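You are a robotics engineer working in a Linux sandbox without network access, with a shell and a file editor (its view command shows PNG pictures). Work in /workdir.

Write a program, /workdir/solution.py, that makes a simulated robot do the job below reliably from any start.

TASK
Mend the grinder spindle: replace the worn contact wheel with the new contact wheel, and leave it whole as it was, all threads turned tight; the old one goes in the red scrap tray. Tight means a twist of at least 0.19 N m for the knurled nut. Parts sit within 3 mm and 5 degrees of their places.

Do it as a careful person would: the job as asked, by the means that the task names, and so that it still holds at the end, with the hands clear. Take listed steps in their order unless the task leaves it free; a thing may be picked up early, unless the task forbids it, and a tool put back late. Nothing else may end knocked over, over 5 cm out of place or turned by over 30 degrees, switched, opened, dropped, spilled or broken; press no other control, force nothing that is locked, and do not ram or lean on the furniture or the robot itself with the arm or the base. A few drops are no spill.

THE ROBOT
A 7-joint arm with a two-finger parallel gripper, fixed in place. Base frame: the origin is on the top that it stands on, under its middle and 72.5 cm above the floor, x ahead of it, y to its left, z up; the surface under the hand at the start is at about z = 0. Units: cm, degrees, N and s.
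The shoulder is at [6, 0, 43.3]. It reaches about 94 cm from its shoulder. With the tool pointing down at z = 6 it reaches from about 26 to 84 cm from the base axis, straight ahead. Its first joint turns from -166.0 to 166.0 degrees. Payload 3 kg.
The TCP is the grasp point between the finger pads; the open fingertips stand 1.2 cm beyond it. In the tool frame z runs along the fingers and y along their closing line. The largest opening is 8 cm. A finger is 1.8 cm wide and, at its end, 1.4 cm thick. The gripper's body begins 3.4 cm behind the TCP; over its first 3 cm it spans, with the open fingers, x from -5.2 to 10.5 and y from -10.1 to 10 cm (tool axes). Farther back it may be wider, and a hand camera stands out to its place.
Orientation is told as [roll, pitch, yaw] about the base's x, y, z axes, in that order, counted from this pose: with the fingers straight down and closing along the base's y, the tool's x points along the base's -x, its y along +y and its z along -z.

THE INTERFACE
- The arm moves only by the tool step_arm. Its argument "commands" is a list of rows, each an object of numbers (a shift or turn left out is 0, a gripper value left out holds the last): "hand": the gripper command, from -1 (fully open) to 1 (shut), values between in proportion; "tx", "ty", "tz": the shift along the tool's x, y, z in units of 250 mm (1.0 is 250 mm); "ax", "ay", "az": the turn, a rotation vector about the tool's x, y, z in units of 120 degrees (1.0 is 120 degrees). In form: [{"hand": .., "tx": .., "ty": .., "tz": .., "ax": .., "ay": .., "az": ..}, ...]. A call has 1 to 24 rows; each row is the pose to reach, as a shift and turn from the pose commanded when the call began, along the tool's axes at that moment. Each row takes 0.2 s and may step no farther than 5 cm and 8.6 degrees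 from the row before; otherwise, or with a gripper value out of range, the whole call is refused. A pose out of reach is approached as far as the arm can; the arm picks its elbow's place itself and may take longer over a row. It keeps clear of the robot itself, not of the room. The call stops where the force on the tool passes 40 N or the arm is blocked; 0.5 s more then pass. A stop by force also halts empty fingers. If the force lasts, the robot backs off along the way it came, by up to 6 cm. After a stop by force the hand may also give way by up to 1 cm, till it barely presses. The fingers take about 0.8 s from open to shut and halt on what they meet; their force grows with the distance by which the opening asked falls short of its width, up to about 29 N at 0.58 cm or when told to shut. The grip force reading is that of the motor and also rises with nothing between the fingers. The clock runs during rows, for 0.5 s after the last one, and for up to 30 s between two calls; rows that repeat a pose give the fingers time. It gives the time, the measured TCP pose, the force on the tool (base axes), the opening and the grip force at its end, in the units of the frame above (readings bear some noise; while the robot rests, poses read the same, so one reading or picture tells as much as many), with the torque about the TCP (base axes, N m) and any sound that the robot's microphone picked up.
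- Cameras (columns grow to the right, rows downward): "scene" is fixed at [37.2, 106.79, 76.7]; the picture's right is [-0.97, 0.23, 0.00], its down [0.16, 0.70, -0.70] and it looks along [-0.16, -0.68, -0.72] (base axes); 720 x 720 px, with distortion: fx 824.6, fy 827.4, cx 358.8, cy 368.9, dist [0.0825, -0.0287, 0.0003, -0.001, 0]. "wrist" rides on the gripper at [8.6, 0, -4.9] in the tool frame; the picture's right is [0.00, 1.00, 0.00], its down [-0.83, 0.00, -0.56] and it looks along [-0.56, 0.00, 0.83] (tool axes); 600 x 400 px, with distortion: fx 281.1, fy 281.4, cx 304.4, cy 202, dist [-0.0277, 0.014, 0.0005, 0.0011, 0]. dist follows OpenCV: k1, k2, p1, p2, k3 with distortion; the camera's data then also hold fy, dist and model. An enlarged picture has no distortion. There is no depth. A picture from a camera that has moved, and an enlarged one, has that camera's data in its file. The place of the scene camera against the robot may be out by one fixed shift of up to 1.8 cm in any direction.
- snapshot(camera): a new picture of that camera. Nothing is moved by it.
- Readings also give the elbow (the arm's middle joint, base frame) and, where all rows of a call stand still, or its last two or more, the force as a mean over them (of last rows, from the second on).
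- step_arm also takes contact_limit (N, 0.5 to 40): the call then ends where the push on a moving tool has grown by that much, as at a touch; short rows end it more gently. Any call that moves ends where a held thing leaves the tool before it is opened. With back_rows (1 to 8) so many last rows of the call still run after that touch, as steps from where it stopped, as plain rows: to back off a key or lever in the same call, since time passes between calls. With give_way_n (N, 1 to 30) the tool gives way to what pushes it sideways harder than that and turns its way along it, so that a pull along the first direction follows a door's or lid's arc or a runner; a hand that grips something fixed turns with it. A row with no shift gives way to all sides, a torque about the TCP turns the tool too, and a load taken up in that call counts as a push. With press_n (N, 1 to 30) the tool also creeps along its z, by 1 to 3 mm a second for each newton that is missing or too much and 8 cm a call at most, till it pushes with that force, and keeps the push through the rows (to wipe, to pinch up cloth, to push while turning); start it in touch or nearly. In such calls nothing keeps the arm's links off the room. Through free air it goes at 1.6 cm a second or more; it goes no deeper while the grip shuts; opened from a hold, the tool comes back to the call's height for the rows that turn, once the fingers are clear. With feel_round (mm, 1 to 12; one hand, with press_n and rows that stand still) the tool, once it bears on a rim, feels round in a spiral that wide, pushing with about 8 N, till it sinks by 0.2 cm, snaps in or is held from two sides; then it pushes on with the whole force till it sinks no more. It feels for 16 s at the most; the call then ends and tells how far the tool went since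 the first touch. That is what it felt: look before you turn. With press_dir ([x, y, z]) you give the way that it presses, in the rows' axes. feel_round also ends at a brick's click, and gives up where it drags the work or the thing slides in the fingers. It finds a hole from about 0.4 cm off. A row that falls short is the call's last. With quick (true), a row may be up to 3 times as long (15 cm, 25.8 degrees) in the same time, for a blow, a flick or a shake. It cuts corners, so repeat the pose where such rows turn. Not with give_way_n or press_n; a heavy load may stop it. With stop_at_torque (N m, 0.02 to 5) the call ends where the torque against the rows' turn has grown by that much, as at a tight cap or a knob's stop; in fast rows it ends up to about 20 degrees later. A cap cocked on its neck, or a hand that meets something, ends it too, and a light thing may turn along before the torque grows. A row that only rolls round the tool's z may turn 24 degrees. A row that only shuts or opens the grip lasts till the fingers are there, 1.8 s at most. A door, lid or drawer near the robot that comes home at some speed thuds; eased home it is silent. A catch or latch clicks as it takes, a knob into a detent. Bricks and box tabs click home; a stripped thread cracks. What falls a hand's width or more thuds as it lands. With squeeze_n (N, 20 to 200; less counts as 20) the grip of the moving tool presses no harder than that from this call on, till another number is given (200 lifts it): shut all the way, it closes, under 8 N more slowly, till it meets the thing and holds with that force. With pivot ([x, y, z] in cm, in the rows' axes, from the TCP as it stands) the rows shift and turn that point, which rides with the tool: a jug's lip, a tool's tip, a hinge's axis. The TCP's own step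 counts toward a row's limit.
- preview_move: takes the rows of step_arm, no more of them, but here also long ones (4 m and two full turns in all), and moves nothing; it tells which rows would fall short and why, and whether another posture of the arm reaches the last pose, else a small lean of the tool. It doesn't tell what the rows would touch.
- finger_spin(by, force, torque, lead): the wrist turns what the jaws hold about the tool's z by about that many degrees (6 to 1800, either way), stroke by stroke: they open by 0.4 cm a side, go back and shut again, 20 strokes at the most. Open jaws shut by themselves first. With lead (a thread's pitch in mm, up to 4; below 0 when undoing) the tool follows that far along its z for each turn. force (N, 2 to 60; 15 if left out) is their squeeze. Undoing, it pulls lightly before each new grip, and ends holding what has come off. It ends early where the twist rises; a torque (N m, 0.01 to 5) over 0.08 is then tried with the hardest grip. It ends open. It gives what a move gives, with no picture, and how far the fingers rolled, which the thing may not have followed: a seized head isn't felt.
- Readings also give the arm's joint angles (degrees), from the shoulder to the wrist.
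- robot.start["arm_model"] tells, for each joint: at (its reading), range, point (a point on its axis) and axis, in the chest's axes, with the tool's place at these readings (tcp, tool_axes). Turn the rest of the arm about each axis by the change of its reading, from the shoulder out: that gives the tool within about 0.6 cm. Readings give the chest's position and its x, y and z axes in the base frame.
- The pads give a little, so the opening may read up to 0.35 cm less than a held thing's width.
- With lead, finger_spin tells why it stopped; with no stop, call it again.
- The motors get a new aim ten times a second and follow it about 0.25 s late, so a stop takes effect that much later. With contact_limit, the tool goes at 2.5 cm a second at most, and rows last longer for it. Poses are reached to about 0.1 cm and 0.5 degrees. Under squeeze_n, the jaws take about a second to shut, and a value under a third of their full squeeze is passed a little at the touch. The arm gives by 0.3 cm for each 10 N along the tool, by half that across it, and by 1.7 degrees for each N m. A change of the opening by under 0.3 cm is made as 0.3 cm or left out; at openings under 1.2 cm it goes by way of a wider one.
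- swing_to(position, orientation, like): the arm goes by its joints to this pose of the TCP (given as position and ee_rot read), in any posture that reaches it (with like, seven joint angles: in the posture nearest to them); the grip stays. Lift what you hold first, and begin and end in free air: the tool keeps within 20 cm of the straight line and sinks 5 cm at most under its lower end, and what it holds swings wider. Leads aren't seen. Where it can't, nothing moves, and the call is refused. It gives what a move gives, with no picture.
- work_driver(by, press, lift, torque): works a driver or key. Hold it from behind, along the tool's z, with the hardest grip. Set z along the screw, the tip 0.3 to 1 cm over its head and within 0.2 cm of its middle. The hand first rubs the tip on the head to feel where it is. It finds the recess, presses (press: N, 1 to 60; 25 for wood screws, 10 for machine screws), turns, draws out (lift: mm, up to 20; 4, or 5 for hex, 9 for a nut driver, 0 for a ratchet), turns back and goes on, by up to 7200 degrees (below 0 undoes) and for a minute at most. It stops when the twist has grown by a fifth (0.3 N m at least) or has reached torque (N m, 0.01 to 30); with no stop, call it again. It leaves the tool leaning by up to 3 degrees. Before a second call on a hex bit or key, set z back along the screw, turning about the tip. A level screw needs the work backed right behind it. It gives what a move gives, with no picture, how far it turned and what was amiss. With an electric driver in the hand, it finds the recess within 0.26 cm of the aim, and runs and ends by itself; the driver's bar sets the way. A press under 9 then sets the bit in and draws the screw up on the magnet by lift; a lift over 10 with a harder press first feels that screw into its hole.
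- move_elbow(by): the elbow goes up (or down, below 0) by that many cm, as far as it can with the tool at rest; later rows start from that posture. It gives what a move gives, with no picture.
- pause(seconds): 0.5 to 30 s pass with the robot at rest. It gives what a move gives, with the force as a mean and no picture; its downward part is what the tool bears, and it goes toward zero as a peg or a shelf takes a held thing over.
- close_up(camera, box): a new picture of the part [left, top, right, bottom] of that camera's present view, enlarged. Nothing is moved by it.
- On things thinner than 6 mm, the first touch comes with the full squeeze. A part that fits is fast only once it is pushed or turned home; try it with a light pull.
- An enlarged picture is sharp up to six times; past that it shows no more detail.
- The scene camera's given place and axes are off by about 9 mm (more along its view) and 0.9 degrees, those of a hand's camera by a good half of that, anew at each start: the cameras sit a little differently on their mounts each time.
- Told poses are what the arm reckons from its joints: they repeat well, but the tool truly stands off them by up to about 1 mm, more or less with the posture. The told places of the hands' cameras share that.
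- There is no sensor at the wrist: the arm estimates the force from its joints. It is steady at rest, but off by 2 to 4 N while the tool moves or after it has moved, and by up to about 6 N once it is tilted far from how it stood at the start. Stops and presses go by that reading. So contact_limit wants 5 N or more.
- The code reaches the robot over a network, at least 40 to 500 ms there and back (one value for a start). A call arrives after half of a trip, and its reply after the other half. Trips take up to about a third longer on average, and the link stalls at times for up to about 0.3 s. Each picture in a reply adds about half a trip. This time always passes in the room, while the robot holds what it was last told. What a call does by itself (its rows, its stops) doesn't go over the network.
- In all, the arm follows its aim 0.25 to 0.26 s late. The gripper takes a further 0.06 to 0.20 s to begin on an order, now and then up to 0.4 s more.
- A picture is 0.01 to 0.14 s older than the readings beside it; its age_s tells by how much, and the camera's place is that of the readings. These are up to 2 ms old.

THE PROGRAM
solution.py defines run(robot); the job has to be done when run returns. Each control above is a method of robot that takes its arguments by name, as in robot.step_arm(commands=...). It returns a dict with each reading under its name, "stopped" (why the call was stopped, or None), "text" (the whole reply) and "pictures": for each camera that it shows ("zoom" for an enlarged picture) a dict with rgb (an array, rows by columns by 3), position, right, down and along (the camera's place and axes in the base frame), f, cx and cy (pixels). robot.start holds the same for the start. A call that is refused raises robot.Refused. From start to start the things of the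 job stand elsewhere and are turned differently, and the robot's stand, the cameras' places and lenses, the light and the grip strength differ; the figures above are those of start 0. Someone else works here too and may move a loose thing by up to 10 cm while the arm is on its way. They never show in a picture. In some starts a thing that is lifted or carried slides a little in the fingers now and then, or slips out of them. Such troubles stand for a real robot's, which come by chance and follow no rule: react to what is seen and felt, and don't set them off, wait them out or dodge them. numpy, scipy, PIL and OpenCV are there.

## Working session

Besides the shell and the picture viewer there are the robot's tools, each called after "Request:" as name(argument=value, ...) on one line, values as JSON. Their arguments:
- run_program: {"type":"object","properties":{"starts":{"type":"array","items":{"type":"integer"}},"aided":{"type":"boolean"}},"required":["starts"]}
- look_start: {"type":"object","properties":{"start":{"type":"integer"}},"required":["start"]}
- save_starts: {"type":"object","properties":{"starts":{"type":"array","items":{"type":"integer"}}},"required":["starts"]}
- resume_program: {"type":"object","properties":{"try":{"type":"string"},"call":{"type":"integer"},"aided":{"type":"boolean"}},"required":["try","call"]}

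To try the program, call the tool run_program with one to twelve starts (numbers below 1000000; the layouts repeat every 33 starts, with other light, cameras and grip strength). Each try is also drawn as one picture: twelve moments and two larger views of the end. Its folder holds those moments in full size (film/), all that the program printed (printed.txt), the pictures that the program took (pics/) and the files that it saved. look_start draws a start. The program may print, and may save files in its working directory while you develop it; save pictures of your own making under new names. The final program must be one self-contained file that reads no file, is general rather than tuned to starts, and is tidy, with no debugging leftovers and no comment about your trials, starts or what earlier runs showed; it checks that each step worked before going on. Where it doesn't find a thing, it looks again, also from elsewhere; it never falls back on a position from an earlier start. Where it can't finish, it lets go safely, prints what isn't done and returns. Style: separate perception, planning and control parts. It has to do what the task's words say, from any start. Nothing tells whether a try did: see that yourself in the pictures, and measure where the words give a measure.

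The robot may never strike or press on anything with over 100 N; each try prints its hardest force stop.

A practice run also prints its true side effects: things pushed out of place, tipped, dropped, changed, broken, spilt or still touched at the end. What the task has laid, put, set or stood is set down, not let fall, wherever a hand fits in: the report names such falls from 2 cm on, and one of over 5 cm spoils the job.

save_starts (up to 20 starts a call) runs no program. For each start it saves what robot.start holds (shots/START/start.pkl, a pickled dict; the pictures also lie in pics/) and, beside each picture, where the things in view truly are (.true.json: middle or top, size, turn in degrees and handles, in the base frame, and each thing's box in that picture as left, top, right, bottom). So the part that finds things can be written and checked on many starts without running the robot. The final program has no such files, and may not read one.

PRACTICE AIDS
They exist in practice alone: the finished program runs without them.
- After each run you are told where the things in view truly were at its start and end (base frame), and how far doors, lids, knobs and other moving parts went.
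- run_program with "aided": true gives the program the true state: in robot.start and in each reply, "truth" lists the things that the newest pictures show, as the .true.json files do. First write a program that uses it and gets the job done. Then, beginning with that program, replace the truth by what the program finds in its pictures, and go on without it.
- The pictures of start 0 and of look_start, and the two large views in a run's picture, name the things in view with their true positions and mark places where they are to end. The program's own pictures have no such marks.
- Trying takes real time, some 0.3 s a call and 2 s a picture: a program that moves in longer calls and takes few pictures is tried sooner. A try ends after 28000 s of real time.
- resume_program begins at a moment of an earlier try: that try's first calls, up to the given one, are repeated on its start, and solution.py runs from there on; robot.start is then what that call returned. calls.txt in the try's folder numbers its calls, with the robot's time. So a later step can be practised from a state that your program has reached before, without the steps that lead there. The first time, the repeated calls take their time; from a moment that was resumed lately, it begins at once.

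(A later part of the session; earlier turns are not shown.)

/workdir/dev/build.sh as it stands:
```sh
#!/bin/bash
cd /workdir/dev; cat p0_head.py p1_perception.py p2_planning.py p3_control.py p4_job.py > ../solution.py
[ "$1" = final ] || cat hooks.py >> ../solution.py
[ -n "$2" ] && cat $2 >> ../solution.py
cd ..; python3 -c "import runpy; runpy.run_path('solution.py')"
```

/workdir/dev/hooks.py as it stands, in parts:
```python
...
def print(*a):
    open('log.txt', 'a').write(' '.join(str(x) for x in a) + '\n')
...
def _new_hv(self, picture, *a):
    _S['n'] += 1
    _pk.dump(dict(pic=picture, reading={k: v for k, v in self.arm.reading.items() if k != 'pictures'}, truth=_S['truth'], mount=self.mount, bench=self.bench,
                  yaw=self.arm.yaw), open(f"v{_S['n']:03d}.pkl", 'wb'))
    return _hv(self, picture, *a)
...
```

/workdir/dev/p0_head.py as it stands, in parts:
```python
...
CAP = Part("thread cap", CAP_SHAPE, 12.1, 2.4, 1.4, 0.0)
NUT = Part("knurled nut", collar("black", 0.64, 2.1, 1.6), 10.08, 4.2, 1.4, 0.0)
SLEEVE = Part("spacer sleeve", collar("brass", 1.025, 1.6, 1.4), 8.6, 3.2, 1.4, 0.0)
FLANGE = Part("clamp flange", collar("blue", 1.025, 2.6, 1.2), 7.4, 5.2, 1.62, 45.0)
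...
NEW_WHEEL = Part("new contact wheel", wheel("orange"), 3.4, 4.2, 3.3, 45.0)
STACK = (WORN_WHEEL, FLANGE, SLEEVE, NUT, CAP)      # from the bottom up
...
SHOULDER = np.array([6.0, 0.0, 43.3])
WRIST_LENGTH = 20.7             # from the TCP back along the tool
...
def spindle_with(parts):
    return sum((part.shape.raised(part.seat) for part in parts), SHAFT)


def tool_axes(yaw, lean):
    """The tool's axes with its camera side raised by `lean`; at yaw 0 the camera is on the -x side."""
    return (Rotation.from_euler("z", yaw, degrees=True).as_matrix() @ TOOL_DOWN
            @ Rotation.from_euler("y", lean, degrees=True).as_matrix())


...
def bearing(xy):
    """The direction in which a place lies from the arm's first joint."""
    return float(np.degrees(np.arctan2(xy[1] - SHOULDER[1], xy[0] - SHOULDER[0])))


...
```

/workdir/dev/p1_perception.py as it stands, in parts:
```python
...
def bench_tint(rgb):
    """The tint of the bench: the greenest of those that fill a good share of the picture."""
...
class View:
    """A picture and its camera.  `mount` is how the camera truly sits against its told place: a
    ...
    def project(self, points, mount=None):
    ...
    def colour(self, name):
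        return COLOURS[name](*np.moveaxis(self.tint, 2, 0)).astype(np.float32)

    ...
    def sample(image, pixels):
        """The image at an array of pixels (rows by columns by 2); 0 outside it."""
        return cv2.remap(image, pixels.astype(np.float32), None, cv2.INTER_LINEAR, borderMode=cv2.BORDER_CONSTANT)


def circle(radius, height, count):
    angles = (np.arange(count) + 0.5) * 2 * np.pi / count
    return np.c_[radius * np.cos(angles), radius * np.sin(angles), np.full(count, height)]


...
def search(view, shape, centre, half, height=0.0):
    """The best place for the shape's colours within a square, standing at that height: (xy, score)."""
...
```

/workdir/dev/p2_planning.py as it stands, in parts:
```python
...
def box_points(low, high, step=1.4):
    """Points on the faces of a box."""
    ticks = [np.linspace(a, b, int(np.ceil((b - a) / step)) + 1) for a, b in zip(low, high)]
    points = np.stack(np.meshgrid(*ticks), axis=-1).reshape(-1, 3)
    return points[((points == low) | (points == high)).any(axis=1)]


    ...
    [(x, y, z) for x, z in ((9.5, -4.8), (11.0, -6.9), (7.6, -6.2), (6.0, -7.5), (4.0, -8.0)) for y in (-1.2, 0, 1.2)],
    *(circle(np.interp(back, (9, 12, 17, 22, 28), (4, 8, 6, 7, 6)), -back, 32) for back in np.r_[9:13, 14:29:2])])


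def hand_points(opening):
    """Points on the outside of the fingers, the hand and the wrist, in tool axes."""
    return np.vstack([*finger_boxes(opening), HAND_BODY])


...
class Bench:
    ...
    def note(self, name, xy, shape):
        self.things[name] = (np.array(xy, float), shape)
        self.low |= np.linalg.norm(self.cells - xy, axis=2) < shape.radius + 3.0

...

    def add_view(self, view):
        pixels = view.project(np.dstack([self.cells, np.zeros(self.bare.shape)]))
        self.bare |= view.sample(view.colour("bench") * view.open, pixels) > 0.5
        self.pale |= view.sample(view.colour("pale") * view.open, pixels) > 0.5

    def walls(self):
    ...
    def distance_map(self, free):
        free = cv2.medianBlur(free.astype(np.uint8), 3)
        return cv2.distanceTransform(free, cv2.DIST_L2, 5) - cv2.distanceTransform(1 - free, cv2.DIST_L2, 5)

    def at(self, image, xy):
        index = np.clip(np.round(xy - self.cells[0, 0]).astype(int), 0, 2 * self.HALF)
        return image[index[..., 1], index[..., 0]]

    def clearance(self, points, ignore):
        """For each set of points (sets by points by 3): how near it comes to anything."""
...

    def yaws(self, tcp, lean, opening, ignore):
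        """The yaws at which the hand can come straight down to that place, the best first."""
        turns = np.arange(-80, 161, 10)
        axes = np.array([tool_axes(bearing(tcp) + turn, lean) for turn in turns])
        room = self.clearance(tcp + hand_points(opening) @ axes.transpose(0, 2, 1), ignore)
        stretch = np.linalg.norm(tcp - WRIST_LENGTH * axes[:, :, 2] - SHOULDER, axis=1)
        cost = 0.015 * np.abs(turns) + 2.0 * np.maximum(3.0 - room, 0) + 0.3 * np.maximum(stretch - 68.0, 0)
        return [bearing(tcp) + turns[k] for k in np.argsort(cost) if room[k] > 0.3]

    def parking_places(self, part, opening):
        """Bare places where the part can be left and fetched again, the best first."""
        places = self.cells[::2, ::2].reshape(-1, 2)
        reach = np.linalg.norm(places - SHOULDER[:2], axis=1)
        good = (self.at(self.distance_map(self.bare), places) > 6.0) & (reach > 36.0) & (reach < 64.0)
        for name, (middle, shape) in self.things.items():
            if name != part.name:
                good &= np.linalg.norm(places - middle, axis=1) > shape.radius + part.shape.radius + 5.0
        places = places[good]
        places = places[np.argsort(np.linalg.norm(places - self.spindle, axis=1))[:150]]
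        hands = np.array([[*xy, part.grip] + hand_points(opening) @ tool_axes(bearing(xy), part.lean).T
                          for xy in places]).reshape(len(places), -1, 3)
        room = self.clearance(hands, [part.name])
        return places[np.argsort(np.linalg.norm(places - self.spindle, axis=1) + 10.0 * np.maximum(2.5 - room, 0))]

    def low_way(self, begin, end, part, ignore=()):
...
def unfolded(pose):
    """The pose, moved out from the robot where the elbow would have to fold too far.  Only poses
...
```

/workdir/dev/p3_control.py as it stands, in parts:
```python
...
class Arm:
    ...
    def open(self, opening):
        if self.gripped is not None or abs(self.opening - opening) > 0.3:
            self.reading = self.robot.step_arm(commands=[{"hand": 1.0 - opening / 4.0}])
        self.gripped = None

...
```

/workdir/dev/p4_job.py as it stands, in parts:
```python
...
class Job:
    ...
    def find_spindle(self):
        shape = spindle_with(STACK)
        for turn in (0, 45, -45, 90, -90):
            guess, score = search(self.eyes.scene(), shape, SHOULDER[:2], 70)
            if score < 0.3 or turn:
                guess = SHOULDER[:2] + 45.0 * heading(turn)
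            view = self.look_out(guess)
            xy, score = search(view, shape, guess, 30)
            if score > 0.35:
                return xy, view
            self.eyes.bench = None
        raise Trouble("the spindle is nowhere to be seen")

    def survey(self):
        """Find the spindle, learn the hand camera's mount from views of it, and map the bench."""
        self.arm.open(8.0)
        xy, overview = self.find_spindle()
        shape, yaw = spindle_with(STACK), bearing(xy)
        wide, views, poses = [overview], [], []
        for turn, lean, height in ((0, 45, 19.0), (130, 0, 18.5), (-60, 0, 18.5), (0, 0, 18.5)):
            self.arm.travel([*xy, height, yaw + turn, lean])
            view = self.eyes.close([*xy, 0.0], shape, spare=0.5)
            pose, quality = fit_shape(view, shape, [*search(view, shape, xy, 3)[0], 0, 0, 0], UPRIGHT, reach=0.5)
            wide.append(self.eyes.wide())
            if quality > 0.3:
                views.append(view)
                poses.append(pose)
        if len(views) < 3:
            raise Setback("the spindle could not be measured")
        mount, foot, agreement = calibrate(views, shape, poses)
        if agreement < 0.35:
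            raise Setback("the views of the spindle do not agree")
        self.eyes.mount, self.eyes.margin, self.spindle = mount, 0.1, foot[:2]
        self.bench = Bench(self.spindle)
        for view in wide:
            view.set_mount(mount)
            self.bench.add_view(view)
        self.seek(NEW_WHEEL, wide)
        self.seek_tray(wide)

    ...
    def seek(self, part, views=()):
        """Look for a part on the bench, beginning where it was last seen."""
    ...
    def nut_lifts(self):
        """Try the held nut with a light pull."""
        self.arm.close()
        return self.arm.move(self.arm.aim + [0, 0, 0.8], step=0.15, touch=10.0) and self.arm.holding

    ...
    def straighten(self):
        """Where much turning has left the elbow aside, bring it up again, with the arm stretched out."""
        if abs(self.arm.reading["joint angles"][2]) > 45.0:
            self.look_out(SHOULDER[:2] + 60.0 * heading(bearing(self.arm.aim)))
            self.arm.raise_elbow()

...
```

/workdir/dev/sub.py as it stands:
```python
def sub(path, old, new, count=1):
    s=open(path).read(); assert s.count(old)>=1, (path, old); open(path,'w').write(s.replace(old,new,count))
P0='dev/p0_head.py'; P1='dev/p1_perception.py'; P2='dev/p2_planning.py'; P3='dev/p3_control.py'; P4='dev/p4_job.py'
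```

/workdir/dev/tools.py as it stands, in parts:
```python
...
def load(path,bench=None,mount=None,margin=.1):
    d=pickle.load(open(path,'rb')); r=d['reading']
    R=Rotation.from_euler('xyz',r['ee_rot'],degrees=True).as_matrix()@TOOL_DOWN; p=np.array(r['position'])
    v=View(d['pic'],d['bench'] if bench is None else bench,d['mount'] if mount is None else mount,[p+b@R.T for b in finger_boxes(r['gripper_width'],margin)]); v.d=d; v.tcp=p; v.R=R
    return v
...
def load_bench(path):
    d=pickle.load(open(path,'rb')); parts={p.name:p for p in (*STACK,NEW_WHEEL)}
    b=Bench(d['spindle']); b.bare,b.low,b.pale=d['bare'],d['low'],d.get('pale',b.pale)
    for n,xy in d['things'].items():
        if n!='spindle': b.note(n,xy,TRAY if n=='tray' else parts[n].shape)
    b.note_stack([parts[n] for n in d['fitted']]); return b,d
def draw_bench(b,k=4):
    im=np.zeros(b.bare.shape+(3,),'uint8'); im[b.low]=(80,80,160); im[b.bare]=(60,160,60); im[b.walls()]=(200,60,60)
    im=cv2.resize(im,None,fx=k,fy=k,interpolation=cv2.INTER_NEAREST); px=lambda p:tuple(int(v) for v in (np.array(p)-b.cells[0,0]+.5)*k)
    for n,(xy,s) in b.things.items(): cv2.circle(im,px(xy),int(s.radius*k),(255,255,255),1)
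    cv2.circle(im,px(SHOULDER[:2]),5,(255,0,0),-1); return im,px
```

View /tmp/a.png

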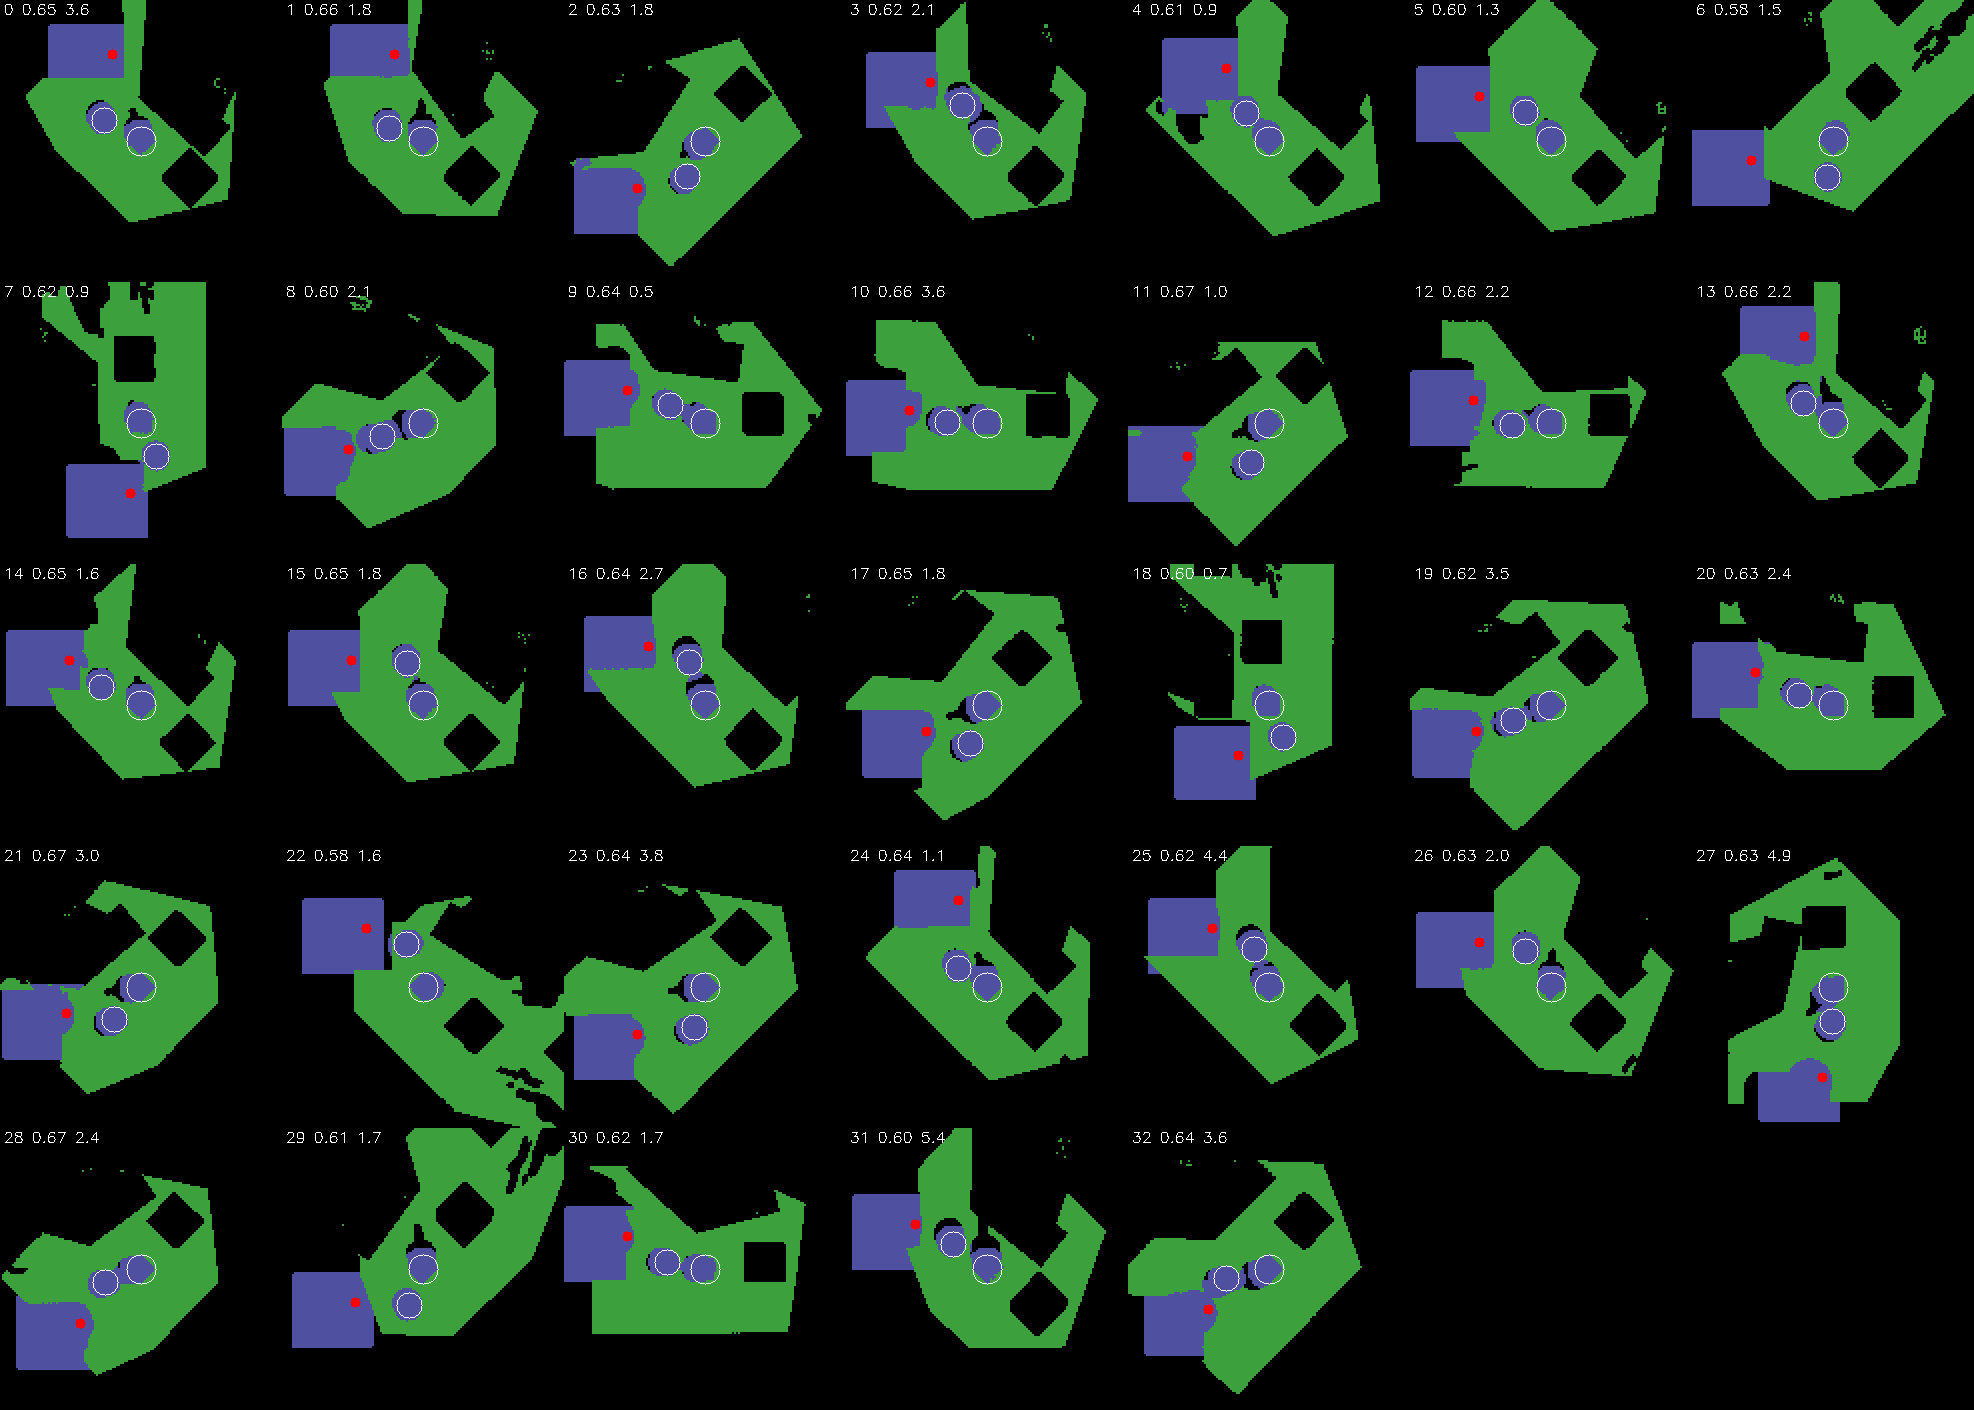

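```bash
cd /workdir; python3 - <<'E'
exec(open('dev/sub.py').read())
sub(P2,'''    def add_view(self, view):
        pixels = view.project(np.dstack([self.cells, np.zeros(self.bare.shape)]))
        self.bare |= view.sample(view.colour("bench") * view.open, pixels) > 0.5
        self.pale |= view.sample(view.colour("pale") * view.open, pixels) > 0.5
''','''    def shown(self, view, colour):
        pixels = view.project(np.dstack([self.cells, np.zeros(self.bare.shape)]))
        return view.sample(view.colour(colour) * view.open, pixels) > 0.5

    def add_view(self, view):
        self.bare |= self.shown(view, "bench")
        self.pale |= self.shown(view, "pale")

    def add_rough_view(self, view):
        self.bare |= self.distance_map(self.shown(view, "bench")) > 1.5
''')
sub(P2,'''    def yaws(self, tcp, lean, opening, ignore):
        """The yaws at which the hand can come straight down to that place, the best first."""
        turns = np.arange(-80, 161, 10)
        axes = np.array([tool_axes(bearing(tcp) + turn, lean) for turn in turns])
        room = self.clearance(tcp + hand_points(opening) @ axes.transpose(0, 2, 1), ignore)
        stretch = np.linalg.norm(tcp - WRIST_LENGTH * axes[:, :, 2] - SHOULDER, axis=1)
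        cost = 0.015 * np.abs(turns) + 2.0 * np.maximum(3.0 - room, 0) + 0.3 * np.maximum(stretch - 68.0, 0)
        return [bearing(tcp) + turns[k] for k in np.argsort(cost) if room[k] > 0.3]
''','''    def overhang(self, points):
        """For each set of points: how far it stands out over ground that has not been seen."""
        return np.maximum(-self.at(self.distance_map(self.bare | self.low), points[..., :2]), 0.0).max(axis=-1)

    def yaws(self, tcp, lean, opening, ignore):
        """The yaws at which the hand can come straight down to that place, the best first."""
        turns = np.arange(-80, 121, 10)
        axes = np.array([tool_axes(bearing(tcp) + turn, lean) for turn in turns])
        hands = tcp + hand_points(opening) @ axes.transpose(0, 2, 1)
        room = self.clearance(hands, ignore)
        stretch = np.linalg.norm(tcp - WRIST_LENGTH * axes[:, :, 2] - SHOULDER, axis=1)
        cost = (0.015 * np.abs(turns) + 2.0 * np.maximum(3.0 - room, 0) + 0.3 * np.maximum(stretch - 68.0, 0)
                + 0.1 * self.overhang(hands))
        return [bearing(tcp) + turns[k] for k in np.argsort(cost) if room[k] > 0.3]
''')
sub(P2,'''        room = self.clearance(hands, [part.name])
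        return places[np.argsort(np.linalg.norm(places - self.spindle, axis=1) + 10.0 * np.maximum(2.5 - room, 0))]
''','''        cramped = np.clip(2.5 - self.clearance(hands, [part.name]), 0.0, 2.0)
        return places[np.argsort(np.linalg.norm(places - self.spindle, axis=1) + 6.0 * cramped + 0.3 * self.overhang(hands))]
''')
sub(P4,'''        for turn in (0, 45, -45, 90, -90):
            guess, score = search(self.eyes.scene(), shape, SHOULDER[:2], 70)
''','''        for turn in (0, 45, -45, 90, -90):
            scene = self.eyes.scene()
            guess, score = search(scene, shape, SHOULDER[:2], 70)
''')
sub(P4,'''                return xy, view
''','''                return xy, view, scene
''')
sub(P4,'''        xy, overview = self.find_spindle()''','''        xy, overview, scene = self.find_spindle()''')
sub(P4,'''        self.seek(NEW_WHEEL, wide)
''','''        seen, score = search(scene, shape, self.spindle, 9)
        if score > 0.3:
            scene.origin[:2] += self.spindle - seen
            self.bench.add_rough_view(scene)
        self.seek(NEW_WHEEL, wide)
''')
E
cat > /tmp/t.py <<'E'
exec(open('dev/tools.py').read())
import re
ims=[]; done=set()
for f in sorted(glob.glob('runs/03[04]_start*/state_remove_cap.st')):
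    s=int(re.search(r'start(\d+)',f).group(1))
    if s in done: continue
    done.add(s)
    b,d=load_bench(f)
    pic=pickle.load(open(f'shots/{s}/start.pkl','rb'))['pictures']['scene']
    v=View(pic,bench_tint(pic['rgb'])); xy,score=search(v,spindle_with(STACK),b.spindle,9)
    v.origin[:2]+=b.spindle-xy; b.add_rough_view(v)
    out=[]; hands=[]
    for part in (CAP,NUT,SLEEVE,FLANGE):
        op=min(part.width+2.2,7.8)
        xy=b.parking_places(part,op)[0]; y=b.yaws(np.array([*xy,part.grip]),part.lean,op,[part.name])[0]
        b.note(part.name,xy,part.shape); out.append(f'{np.linalg.norm(xy-b.spindle):.0f}/{y-bearing(xy):.0f}')
    hands.append(np.r_[xy,1.6]+hand_points(7)@tool_axes(y,45).T)
    for n,z,ig in (('tray',3.7,['tray']),('spindle',6.7,['spindle']),(NEW_WHEEL.name,3.3,[NEW_WHEEL.name])):
        xy=b.things[n][0]; ys=b.yaws(np.array([*xy,z]),45,6.4,ig); out.append(f'{n[:4]} {[int(round(y-bearing(xy))) for y in ys[:3]]}')
        hands.append(np.r_[xy,z]+hand_points(7)@tool_axes(ys[0],45).T)
    print(s,*out)
    im,px=draw_bench(b,2)
    for h in hands:
        cv2.polylines(im,[cv2.convexHull(np.array([px(p[:2]) for p in h]))],True,(255,255,0),1)
    cv2.putText(im,f'{s}',(3,14),0,.5,(255,255,255)); ims.append(im)
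while len(ims)%7: ims.append(ims[0]*0)
cv2.imwrite('/tmp/a.png',np.vstack([np.hstack(ims[k:k+7]) for k in range(0,len(ims),7)])[...,::-1])
E
python3 /tmp/t.py
```

```text
10 15/0 20/10 22/0 24/0 tray [110, 120, 100] spin [0, -10, 10] new  [60, 30, 70]Traceback (most recent call last):
  File "/tmp/t.py", line 15, in <module>
    xy=b.parking_places(part,op)[0]; y=b.yaws(np.array([*xy,part.grip]),part.lean,op,[part.name])[0]
                                       ~~~~~~~~~~~~~~~~~~~~~~~~~~~~~~~~~~~~~~~~~~~~~~~~~~~~~~~~~~^^^
IndexError: list index out of range
```

View /tmp/a.png

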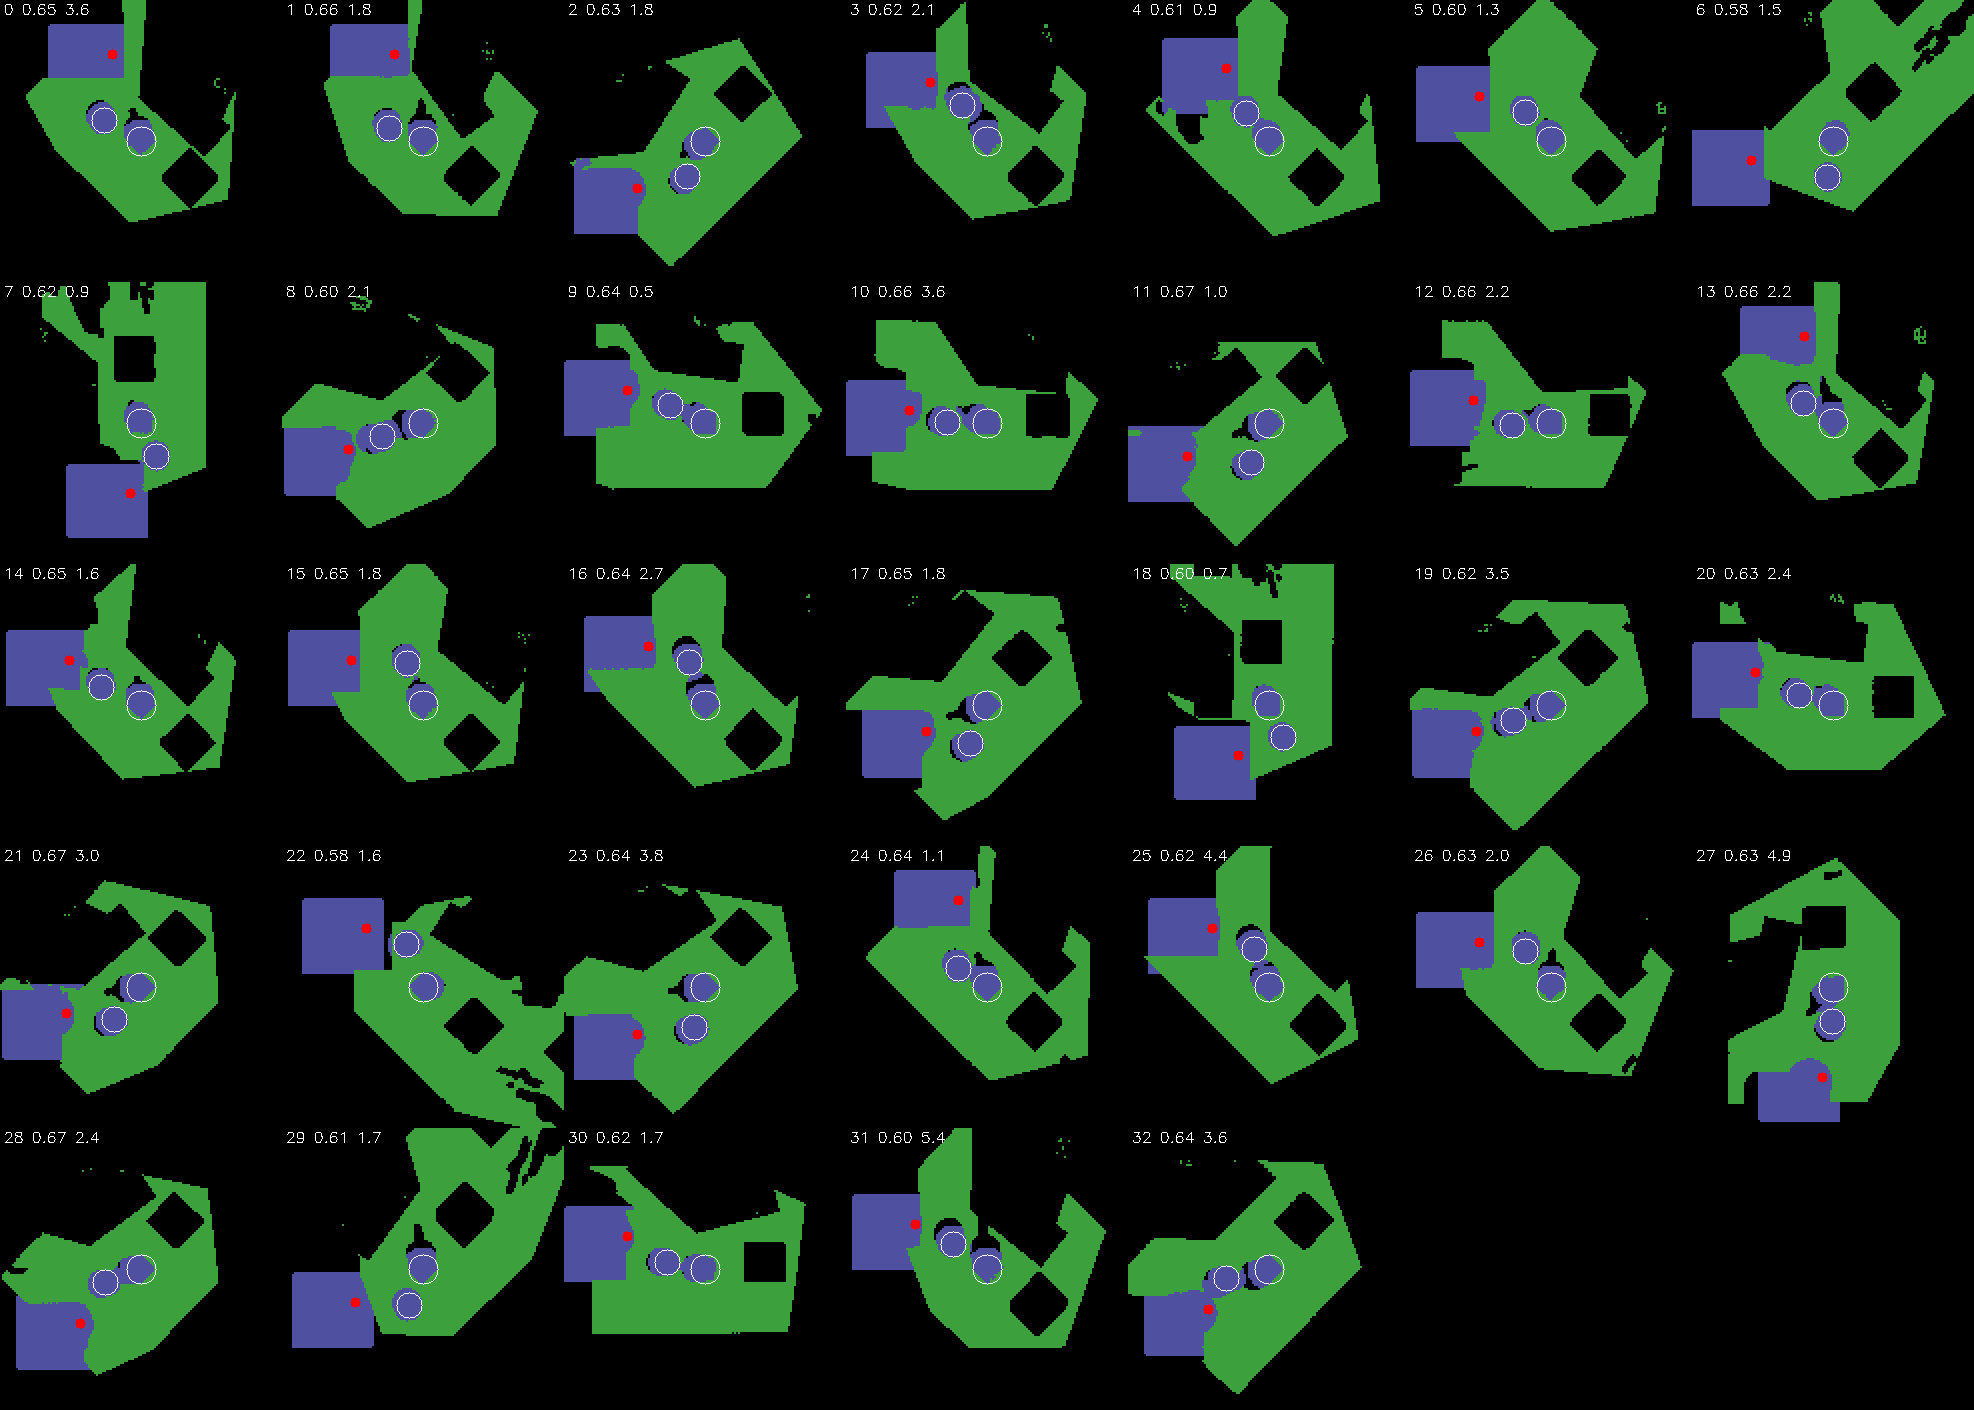

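```bash
cd /workdir; python3 - <<'E'
exec(open('dev/sub.py').read())
sub(P2,'''        cramped = np.clip(2.5 - self.clearance(hands, [part.name]), 0.0, 2.0)
        return places[np.argsort(np.linalg.norm(places - self.spindle, axis=1) + 6.0 * cramped + 0.3 * self.overhang(hands))]
''','''        cramped = np.maximum(2.5 - self.clearance(hands, [part.name]), 0.0)
        cost = np.linalg.norm(places - self.spindle, axis=1) + 4.0 * cramped ** 2 + 0.2 * self.overhang(hands)
        return places[np.argsort(cost)]
''')
E
python3 /tmp/t.py
```

```text
10 15/0 18/-70 18/-40 24/60 tray [110, 120, 100] spin [0, -10, 10] new  [60, 30, 70]
13 16/0 19/10 18/-30 24/70 tray [120, 110, 100] spin [0, -10, 10] new  [60, 70, 50]
18 16/0 19/-20 22/-30 24/20 tray [70, 60, 80] spin [0, -10, 10] new  [20, 30, 40]
2 15/0 19/10 18/-40 24/70 tray [120, 110, 100] spin [0, -10, 10] new  [50, 60, 70]
21 16/0 18/-20 19/10 24/60 tray [110, 120, 100] spin [0, -10, 10] new  [30, 40, 50]
27 16/0 19/40 18/10 25/70 tray [120, 110, 100] spin [0, -10, 10] new  [100, 110, 120]
32 15/0 16/0 19/10 24/80 tray [100, 110, 120] spin [0, -10, 10] new  [0, 10, -10]
5 16/0 19/10 20/0 24/10 tray [120, 110, 100] spin [0, -10, 10] new  [-80, -70, -60]
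6 16/0 18/-30 23/0 24/100 tray [110, 120, 100] spin [0, -10, 10] new  [10, 20, 30]
7 15/0 18/0 18/-40 24/10 tray [100, 110, 120] spin [0, -10, 10] new  [50, 60, 70]
8 16/0 18/-30 19/10 24/60 tray [100, 110, 120] spin [0, -10, 10] new  [50, 40, 60]
9 16/0 20/0 19/-10 23/100 tray [120, 110, 100] spin [0, -10, 10] new  [50, 90, -30]
11 16/0 19/0 18/-40 25/120 tray [120, 110, 100] spin [0, -10, 10] new  [10, 0, 20]
12 15/0 18/-70 18/-40 21/80 tray [120, 110, 100] spin [0, -10, 10] new  [50, 40, 0]
14 16/0 19/10 24/20 21/-50 tray [120, 110, 100] spin [0, 10, 20] new  [10, -40, 0]
15 16/0 16/0 19/10 23/-10 tray [120, 110, 100] spin [0, -10, 10] new  [-80, 30, -70]
16 16/0 16/0 18/-70 21/0 tray [120, 110, 100] spin [0, -10, 10] new  [10, 20, -80]
17 16/0 16/0 18/-10 23/10 tray [90, 100, 80] spin [0, -10, 10] new  [10, 0, 20]
19 16/0 19/10 18/-30 24/50 tray [110, 100, 120] spin [0, -10, 10] new  [40, 70, 60]
20 16/0 20/0 19/-20 23/90 tray [120, 110, 100] spin [0, -10, 10] new  [100, 90, 110]
22 16/0 16/10 18/10 21/0 tray [120, 110, 100] spin [0, -10, 10] new  [70, 60, 30]
```

```bash
cd /workdir; cat > /tmp/t2.py <<'E'
exec(open('dev/tools.py').read())
import re
for d in sorted(glob.glob('runs/03[04]_start*')):
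    out=[]
    for l in open(d+'/log.txt'):
        m=re.search(r'(held_pose\(worn|measure\(new|measure\(clamp).* v(\d+)',l)
        if m:
            v=pickle.load(open(f'{d}/v{int(m.group(2)):03d}.pkl','rb')); r=v['reading']
            out.append(f"{m.group(1)[-4:]} {v['yaw']-bearing(r['position']):4.0f} j{np.array(r['joint angles'])[[2,4,5]].round().astype(int)}")
    print(d[5:],*out)
E
python3 /tmp/t2.py
```

```text
030_start10 worn  120 j[ -4 -76  39] (new   10 j[ 5 -9 50] lamp   40 j[  9 -30  82]
030_start13 worn  130 j[ 10 -91  40] (new  -10 j[27 -9 64] lamp   50 j[ 25 -49  86]
030_start18
030_start2 worn  130 j[-14 -76  27] (new  -10 j[-1  6 56] (new  -40 j[-1 26 57] lamp   50 j[  1 -30  70]
030_start21 worn  110 j[-19 -53  37] (new  -10 j[-4  8 54] lamp   50 j[ -1 -28  71]
030_start27 worn  140 j[-39 -39   5] (new   30 j[-40   5  54] (new   10 j[-21   6  67] lamp  110 j[-31 -44  29]
030_start32 worn  110 j[-34 -36  28] (new   10 j[-42  19  50] lamp   60 j[-17 -22  61]
030_start5 worn  130 j[ 14 -95  43] (new    0 j[12 -6 54] lamp   60 j[ 26 -56  78]
030_start6 worn  120 j[-23 -59  28] (new   10 j[-4 -4 69] lamp    0 j[ 2 -2 76]
030_start7 worn  110 j[-35 -33  27] (new  -30 j[-30  33  56] lamp   40 j[-19 -10  54]
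030_start8 worn  110 j[-31 -37  30] (new  -20 j[-32  28  52] lamp   70 j[-16 -29  58]
030_start9 worn  130 j[-19 -72  24] (new  -20 j[-15  19  53] lamp  100 j[  3 -83  47]
034_start11 worn  130 j[-21 -66  22] (new  -10 j[-4  8 62] lamp    0 j[ 3 -2 71]
034_start12 worn  120 j[ -9 -70  36] (new   -0 j[ 4 -2 53] lamp    0 j[ 16 -13  62]
034_start14 worn  130 j[  4 -88  38] (new  -40 j[ 8 22 48] (new  -40 j[10 22 47] lamp  -70 j[16 39 43]
034_start15 worn  130 j[ -4 -82  33] (new   40 j[-10 -21  53]
034_start16 worn  130 j[  4 -89  37] (new   10 j[ 0 -6 52] lamp   50 j[ 18 -43  82]
034_start17 worn   90 j[-24 -34  46] (new   10 j[-7 -3 52] lamp   10 j[-9  1 73]
034_start18 worn   70 j[-28 -15  55] (new   20 j[-14  -6  52] lamp   -0 j[-19  16  89]
034_start19 worn  120 j[-26 -58  26] (new   30 j[-17 -12  47] lamp   60 j[ -4 -34  65]
034_start2 worn  130 j[-31 -55  16] (new  -10 j[-20  16  57] lamp   50 j[-13 -19  66]
034_start20 worn  130 j[-19 -71  24] (new   30 j[ -8 -15  53] lamp   50 j[ -2 -26  82]
034_start22 worn  130 j[  3 -89  36] (new   70 j[  3 -51  47] lamp   60 j[ 19 -51  79]
034_start27 worn  150 j[-41 -43  -4] (new   30 j[-40   7  54] lamp  110 j[-33 -41  27]
```

```bash
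cd /workdir; python3 - <<'E'
exec(open('dev/sub.py').read())
sub(P2,'''    *(circle(np.interp(back, (9, 12, 17, 22, 28), (4, 8, 6, 7, 6)), -back, 32) for back in np.r_[9:13, 14:29:2])])
''','''    box_points((-3.2, -9.0, -14.5), (3.2, 9.0, -10.2)),
    *(circle(np.interp(back, (9, 11, 16, 21, 28), (3.5, 5, 5.5, 7, 6)), -back, 28) for back in np.arange(9, 29, 1.5))])
''')
sub(P2,'''(0.015 * np.abs(turns) + 2.0 * np.maximum(3.0 - room, 0) + 0.3 * np.maximum(stretch - 68.0, 0)
                + 0.1 * self.overhang(hands))''','''(0.02 * np.abs(turns) + np.maximum(2.8 - room, 0) ** 2 + 0.2 * np.maximum(stretch - 68.0, 0)
                + 0.06 * self.overhang(hands))''')
E
python3 /tmp/t.py
```

```text
10 15/0 18/10 18/0 24/0 tray [110, 120, 100] spin [0, -10, 10] new  [20, 10, 60]
13 16/0 19/10 18/-20 24/0 tray [120, 110, 100] spin [0, -10, 10] new  [50, 60, 70]
18 16/0 19/0 22/0 24/0 tray [0, 60, 70] spin [0, -10, 10] new  [20, 30, 40]
2 15/0 19/10 18/0 24/0 tray [120, 110, 100] spin [0, -10, 10] new  [-20, 30, 40]
21 16/0 18/0 19/0 24/0 tray [110, 100, 120] spin [0, -10, 10] new  [10, 20, 30]
27 16/0 19/0 18/10 25/0 tray [120, 110, 100] spin [0, -10, 10] new  [100, 110, 90]
32 15/0 16/0 19/0 24/-70 tray [100, 110, 90] spin [0, -10, 10] new  [0, 20, 10]
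5 16/0 19/10 20/0 24/10 tray [120, 110, 100] spin [0, -10, 10] new  [0, -70, -80]
6 16/0 18/0 23/0 24/100 tray [110, 100, 120] spin [0, -10, 10] new  [10, 20, 0]
7 15/0 18/0 18/-40 24/0 tray [100, 90, 110] spin [0, -10, 10] new  [40, 50, 60]
8 16/0 18/0 19/0 24/0 tray [100, 110, 90] spin [0, -10, 10] new  [30, -20, 40]
9 16/0 20/0 19/0 23/0 tray [120, 110, 100] spin [0, -10, 10] new  [40, -20, -30]
11 16/0 19/0 18/-40 25/0 tray [120, 110, 100] spin [0, -10, 10] new  [0, 10, -10]
12 15/0 18/0 18/-40 21/0 tray [120, 110, 100] spin [0, -10, 10] new  [0, 50, 40]
14 16/0 19/10 24/0 21/-60 tray [120, 110, 100] spin [0, 10, 20] new  [-40, 10, 0]
15 16/0 16/0 19/10 23/-10 tray [120, 110, 100] spin [0, -10, 10] new  [30, 40, -80]
16 16/0 16/0 18/0 21/0 tray [120, 110, 100] spin [0, -10, 10] new  [10, 20, 30]
17 16/0 16/0 18/0 23/0 tray [90, 80, 100] spin [0, -10, 10] new  [0, -10, 10]
19 16/0 19/0 18/-20 24/0 tray [100, 110, 90] spin [0, -10, 10] new  [30, -40, 20]
20 16/0 20/0 19/0 23/0 tray [110, 120, 100] spin [0, -10, 10] new  [90, 80, -40]
22 16/0 16/10 18/10 21/0 tray [120, 110, 100] spin [0, -10, 10] new  [70, 60, 30]
```

View /tmp/a.png

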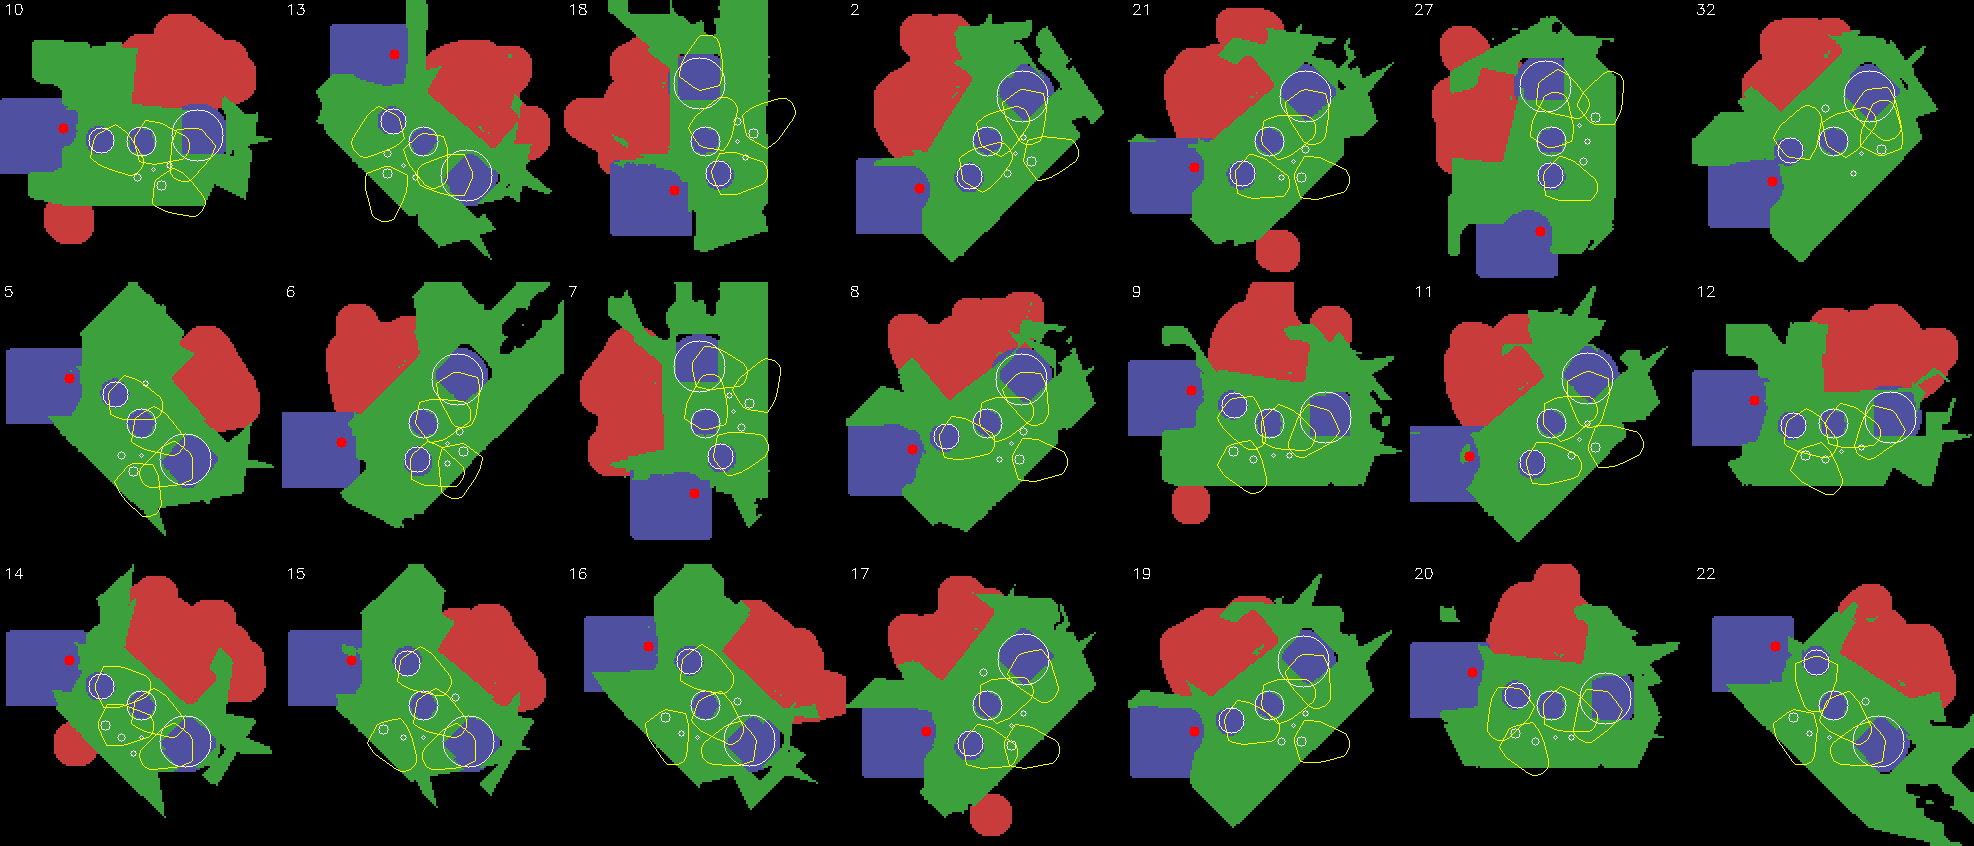

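```bash
cd /workdir
cat dev/drops.log | cut -c1-170; ls dev; cat dev/x_drop*.py 2>/dev/null | head -40
```

```text
0 thread cap     r1.0 foot 13.9 -> r 21.1 z 1.2 tilt 90
0 spacer sleeve  r3.0 foot 13.8 -> r 3.6 z 5.6 tilt 90
0 knurled nut    r6.0 foot 10.8 -> r 11.0 z 0.8 tilt 180
0 clamp flange   r8.2 foot 11.4 -> r 8.6 z 2.0 tilt 15
1 thread cap     r2.0 foot 13.9 -> r 72.3 z -71.3 tilt 90
1 spacer sleeve it slipped out of the fingers
1 knurled nut    r7.2 foot 9.1 -> r 15.6 z 0.8 tilt 180
1 clamp flange   r1.0 foot 13.9 -> r 11.8 z 0.6 tilt 0
2 thread cap     r3.0 foot 13.8 -> r 3.2 z 5.0 tilt 0
2 spacer sleeve  r6.0 foot 9.4 -> r 6.0 z 6.6 tilt 0
2 knurled nut    r8.2 foot 9.1 -> r 9.1 z 2.1 tilt 90
2 clamp flange   r2.0 foot 13.9 -> r 204.5 z -69.9 tilt 90
3 thread cap     r4.5 foot 12.6 -> r 3.2 z 5.2 tilt 90
3 spacer sleeve  r7.2 foot 9.1 -> r 11.2 z 1.6 tilt 90
3 knurled nut    r1.0 foot 13.9 -> r 5.5 z 6.7 tilt 180
3 clamp flange   r3.0 foot 13.9 -> r 3.7 z 8.1 tilt 2
4 thread cap     r6.0 foot 10.2 -> r 6.0 z 6.9 tilt 0
4 spacer sleeve  r8.2 foot 9.1 -> r 9.4 z 0.7 tilt 0
4 knurled nut it slipped out of the fingers
4 clamp flange   r4.5 foot 12.5 -> r 4.6 z 7.2 tilt 19
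5 thread cap     r7.2 foot 7.9 -> r 15.8 z 1.0 tilt 0
5 spacer sleeve  r1.0 foot 13.9 -> r 16.5 z 0.7 tilt 180
5 knurled nut    r3.0 foot 13.9 -> r 3.7 z 7.5 tilt 25
5 clamp flange   r6.0 foot 11.5 -> r 19.6 z 0.6 tilt 0
6 thread cap     r8.2 foot 7.9 -> r 6.8 z 1.3 tilt 146
6 spacer sleeve  r2.0 foot 13.9 -> r 186.5 z -71.0 tilt 90
6 knurled nut    r4.5 foot 13.8 -> r 4.5 z 6.7 tilt 0
6 clamp flange   r7.2 foot 10.7 -> r 20.2 z 0.6 tilt 180
base.py
build.sh
count
digest.sh
drops.log
hooks.py
mont.py
motion.py
p0_head.py
p1_perception.py
p2_planning.py
p3_control.py
p4_job.py
sub.py
tools.py
x.py
x_near.py
x_undo.py
```

```bash
cd /workdir; dev/build.sh
```

```text
(no output)
```

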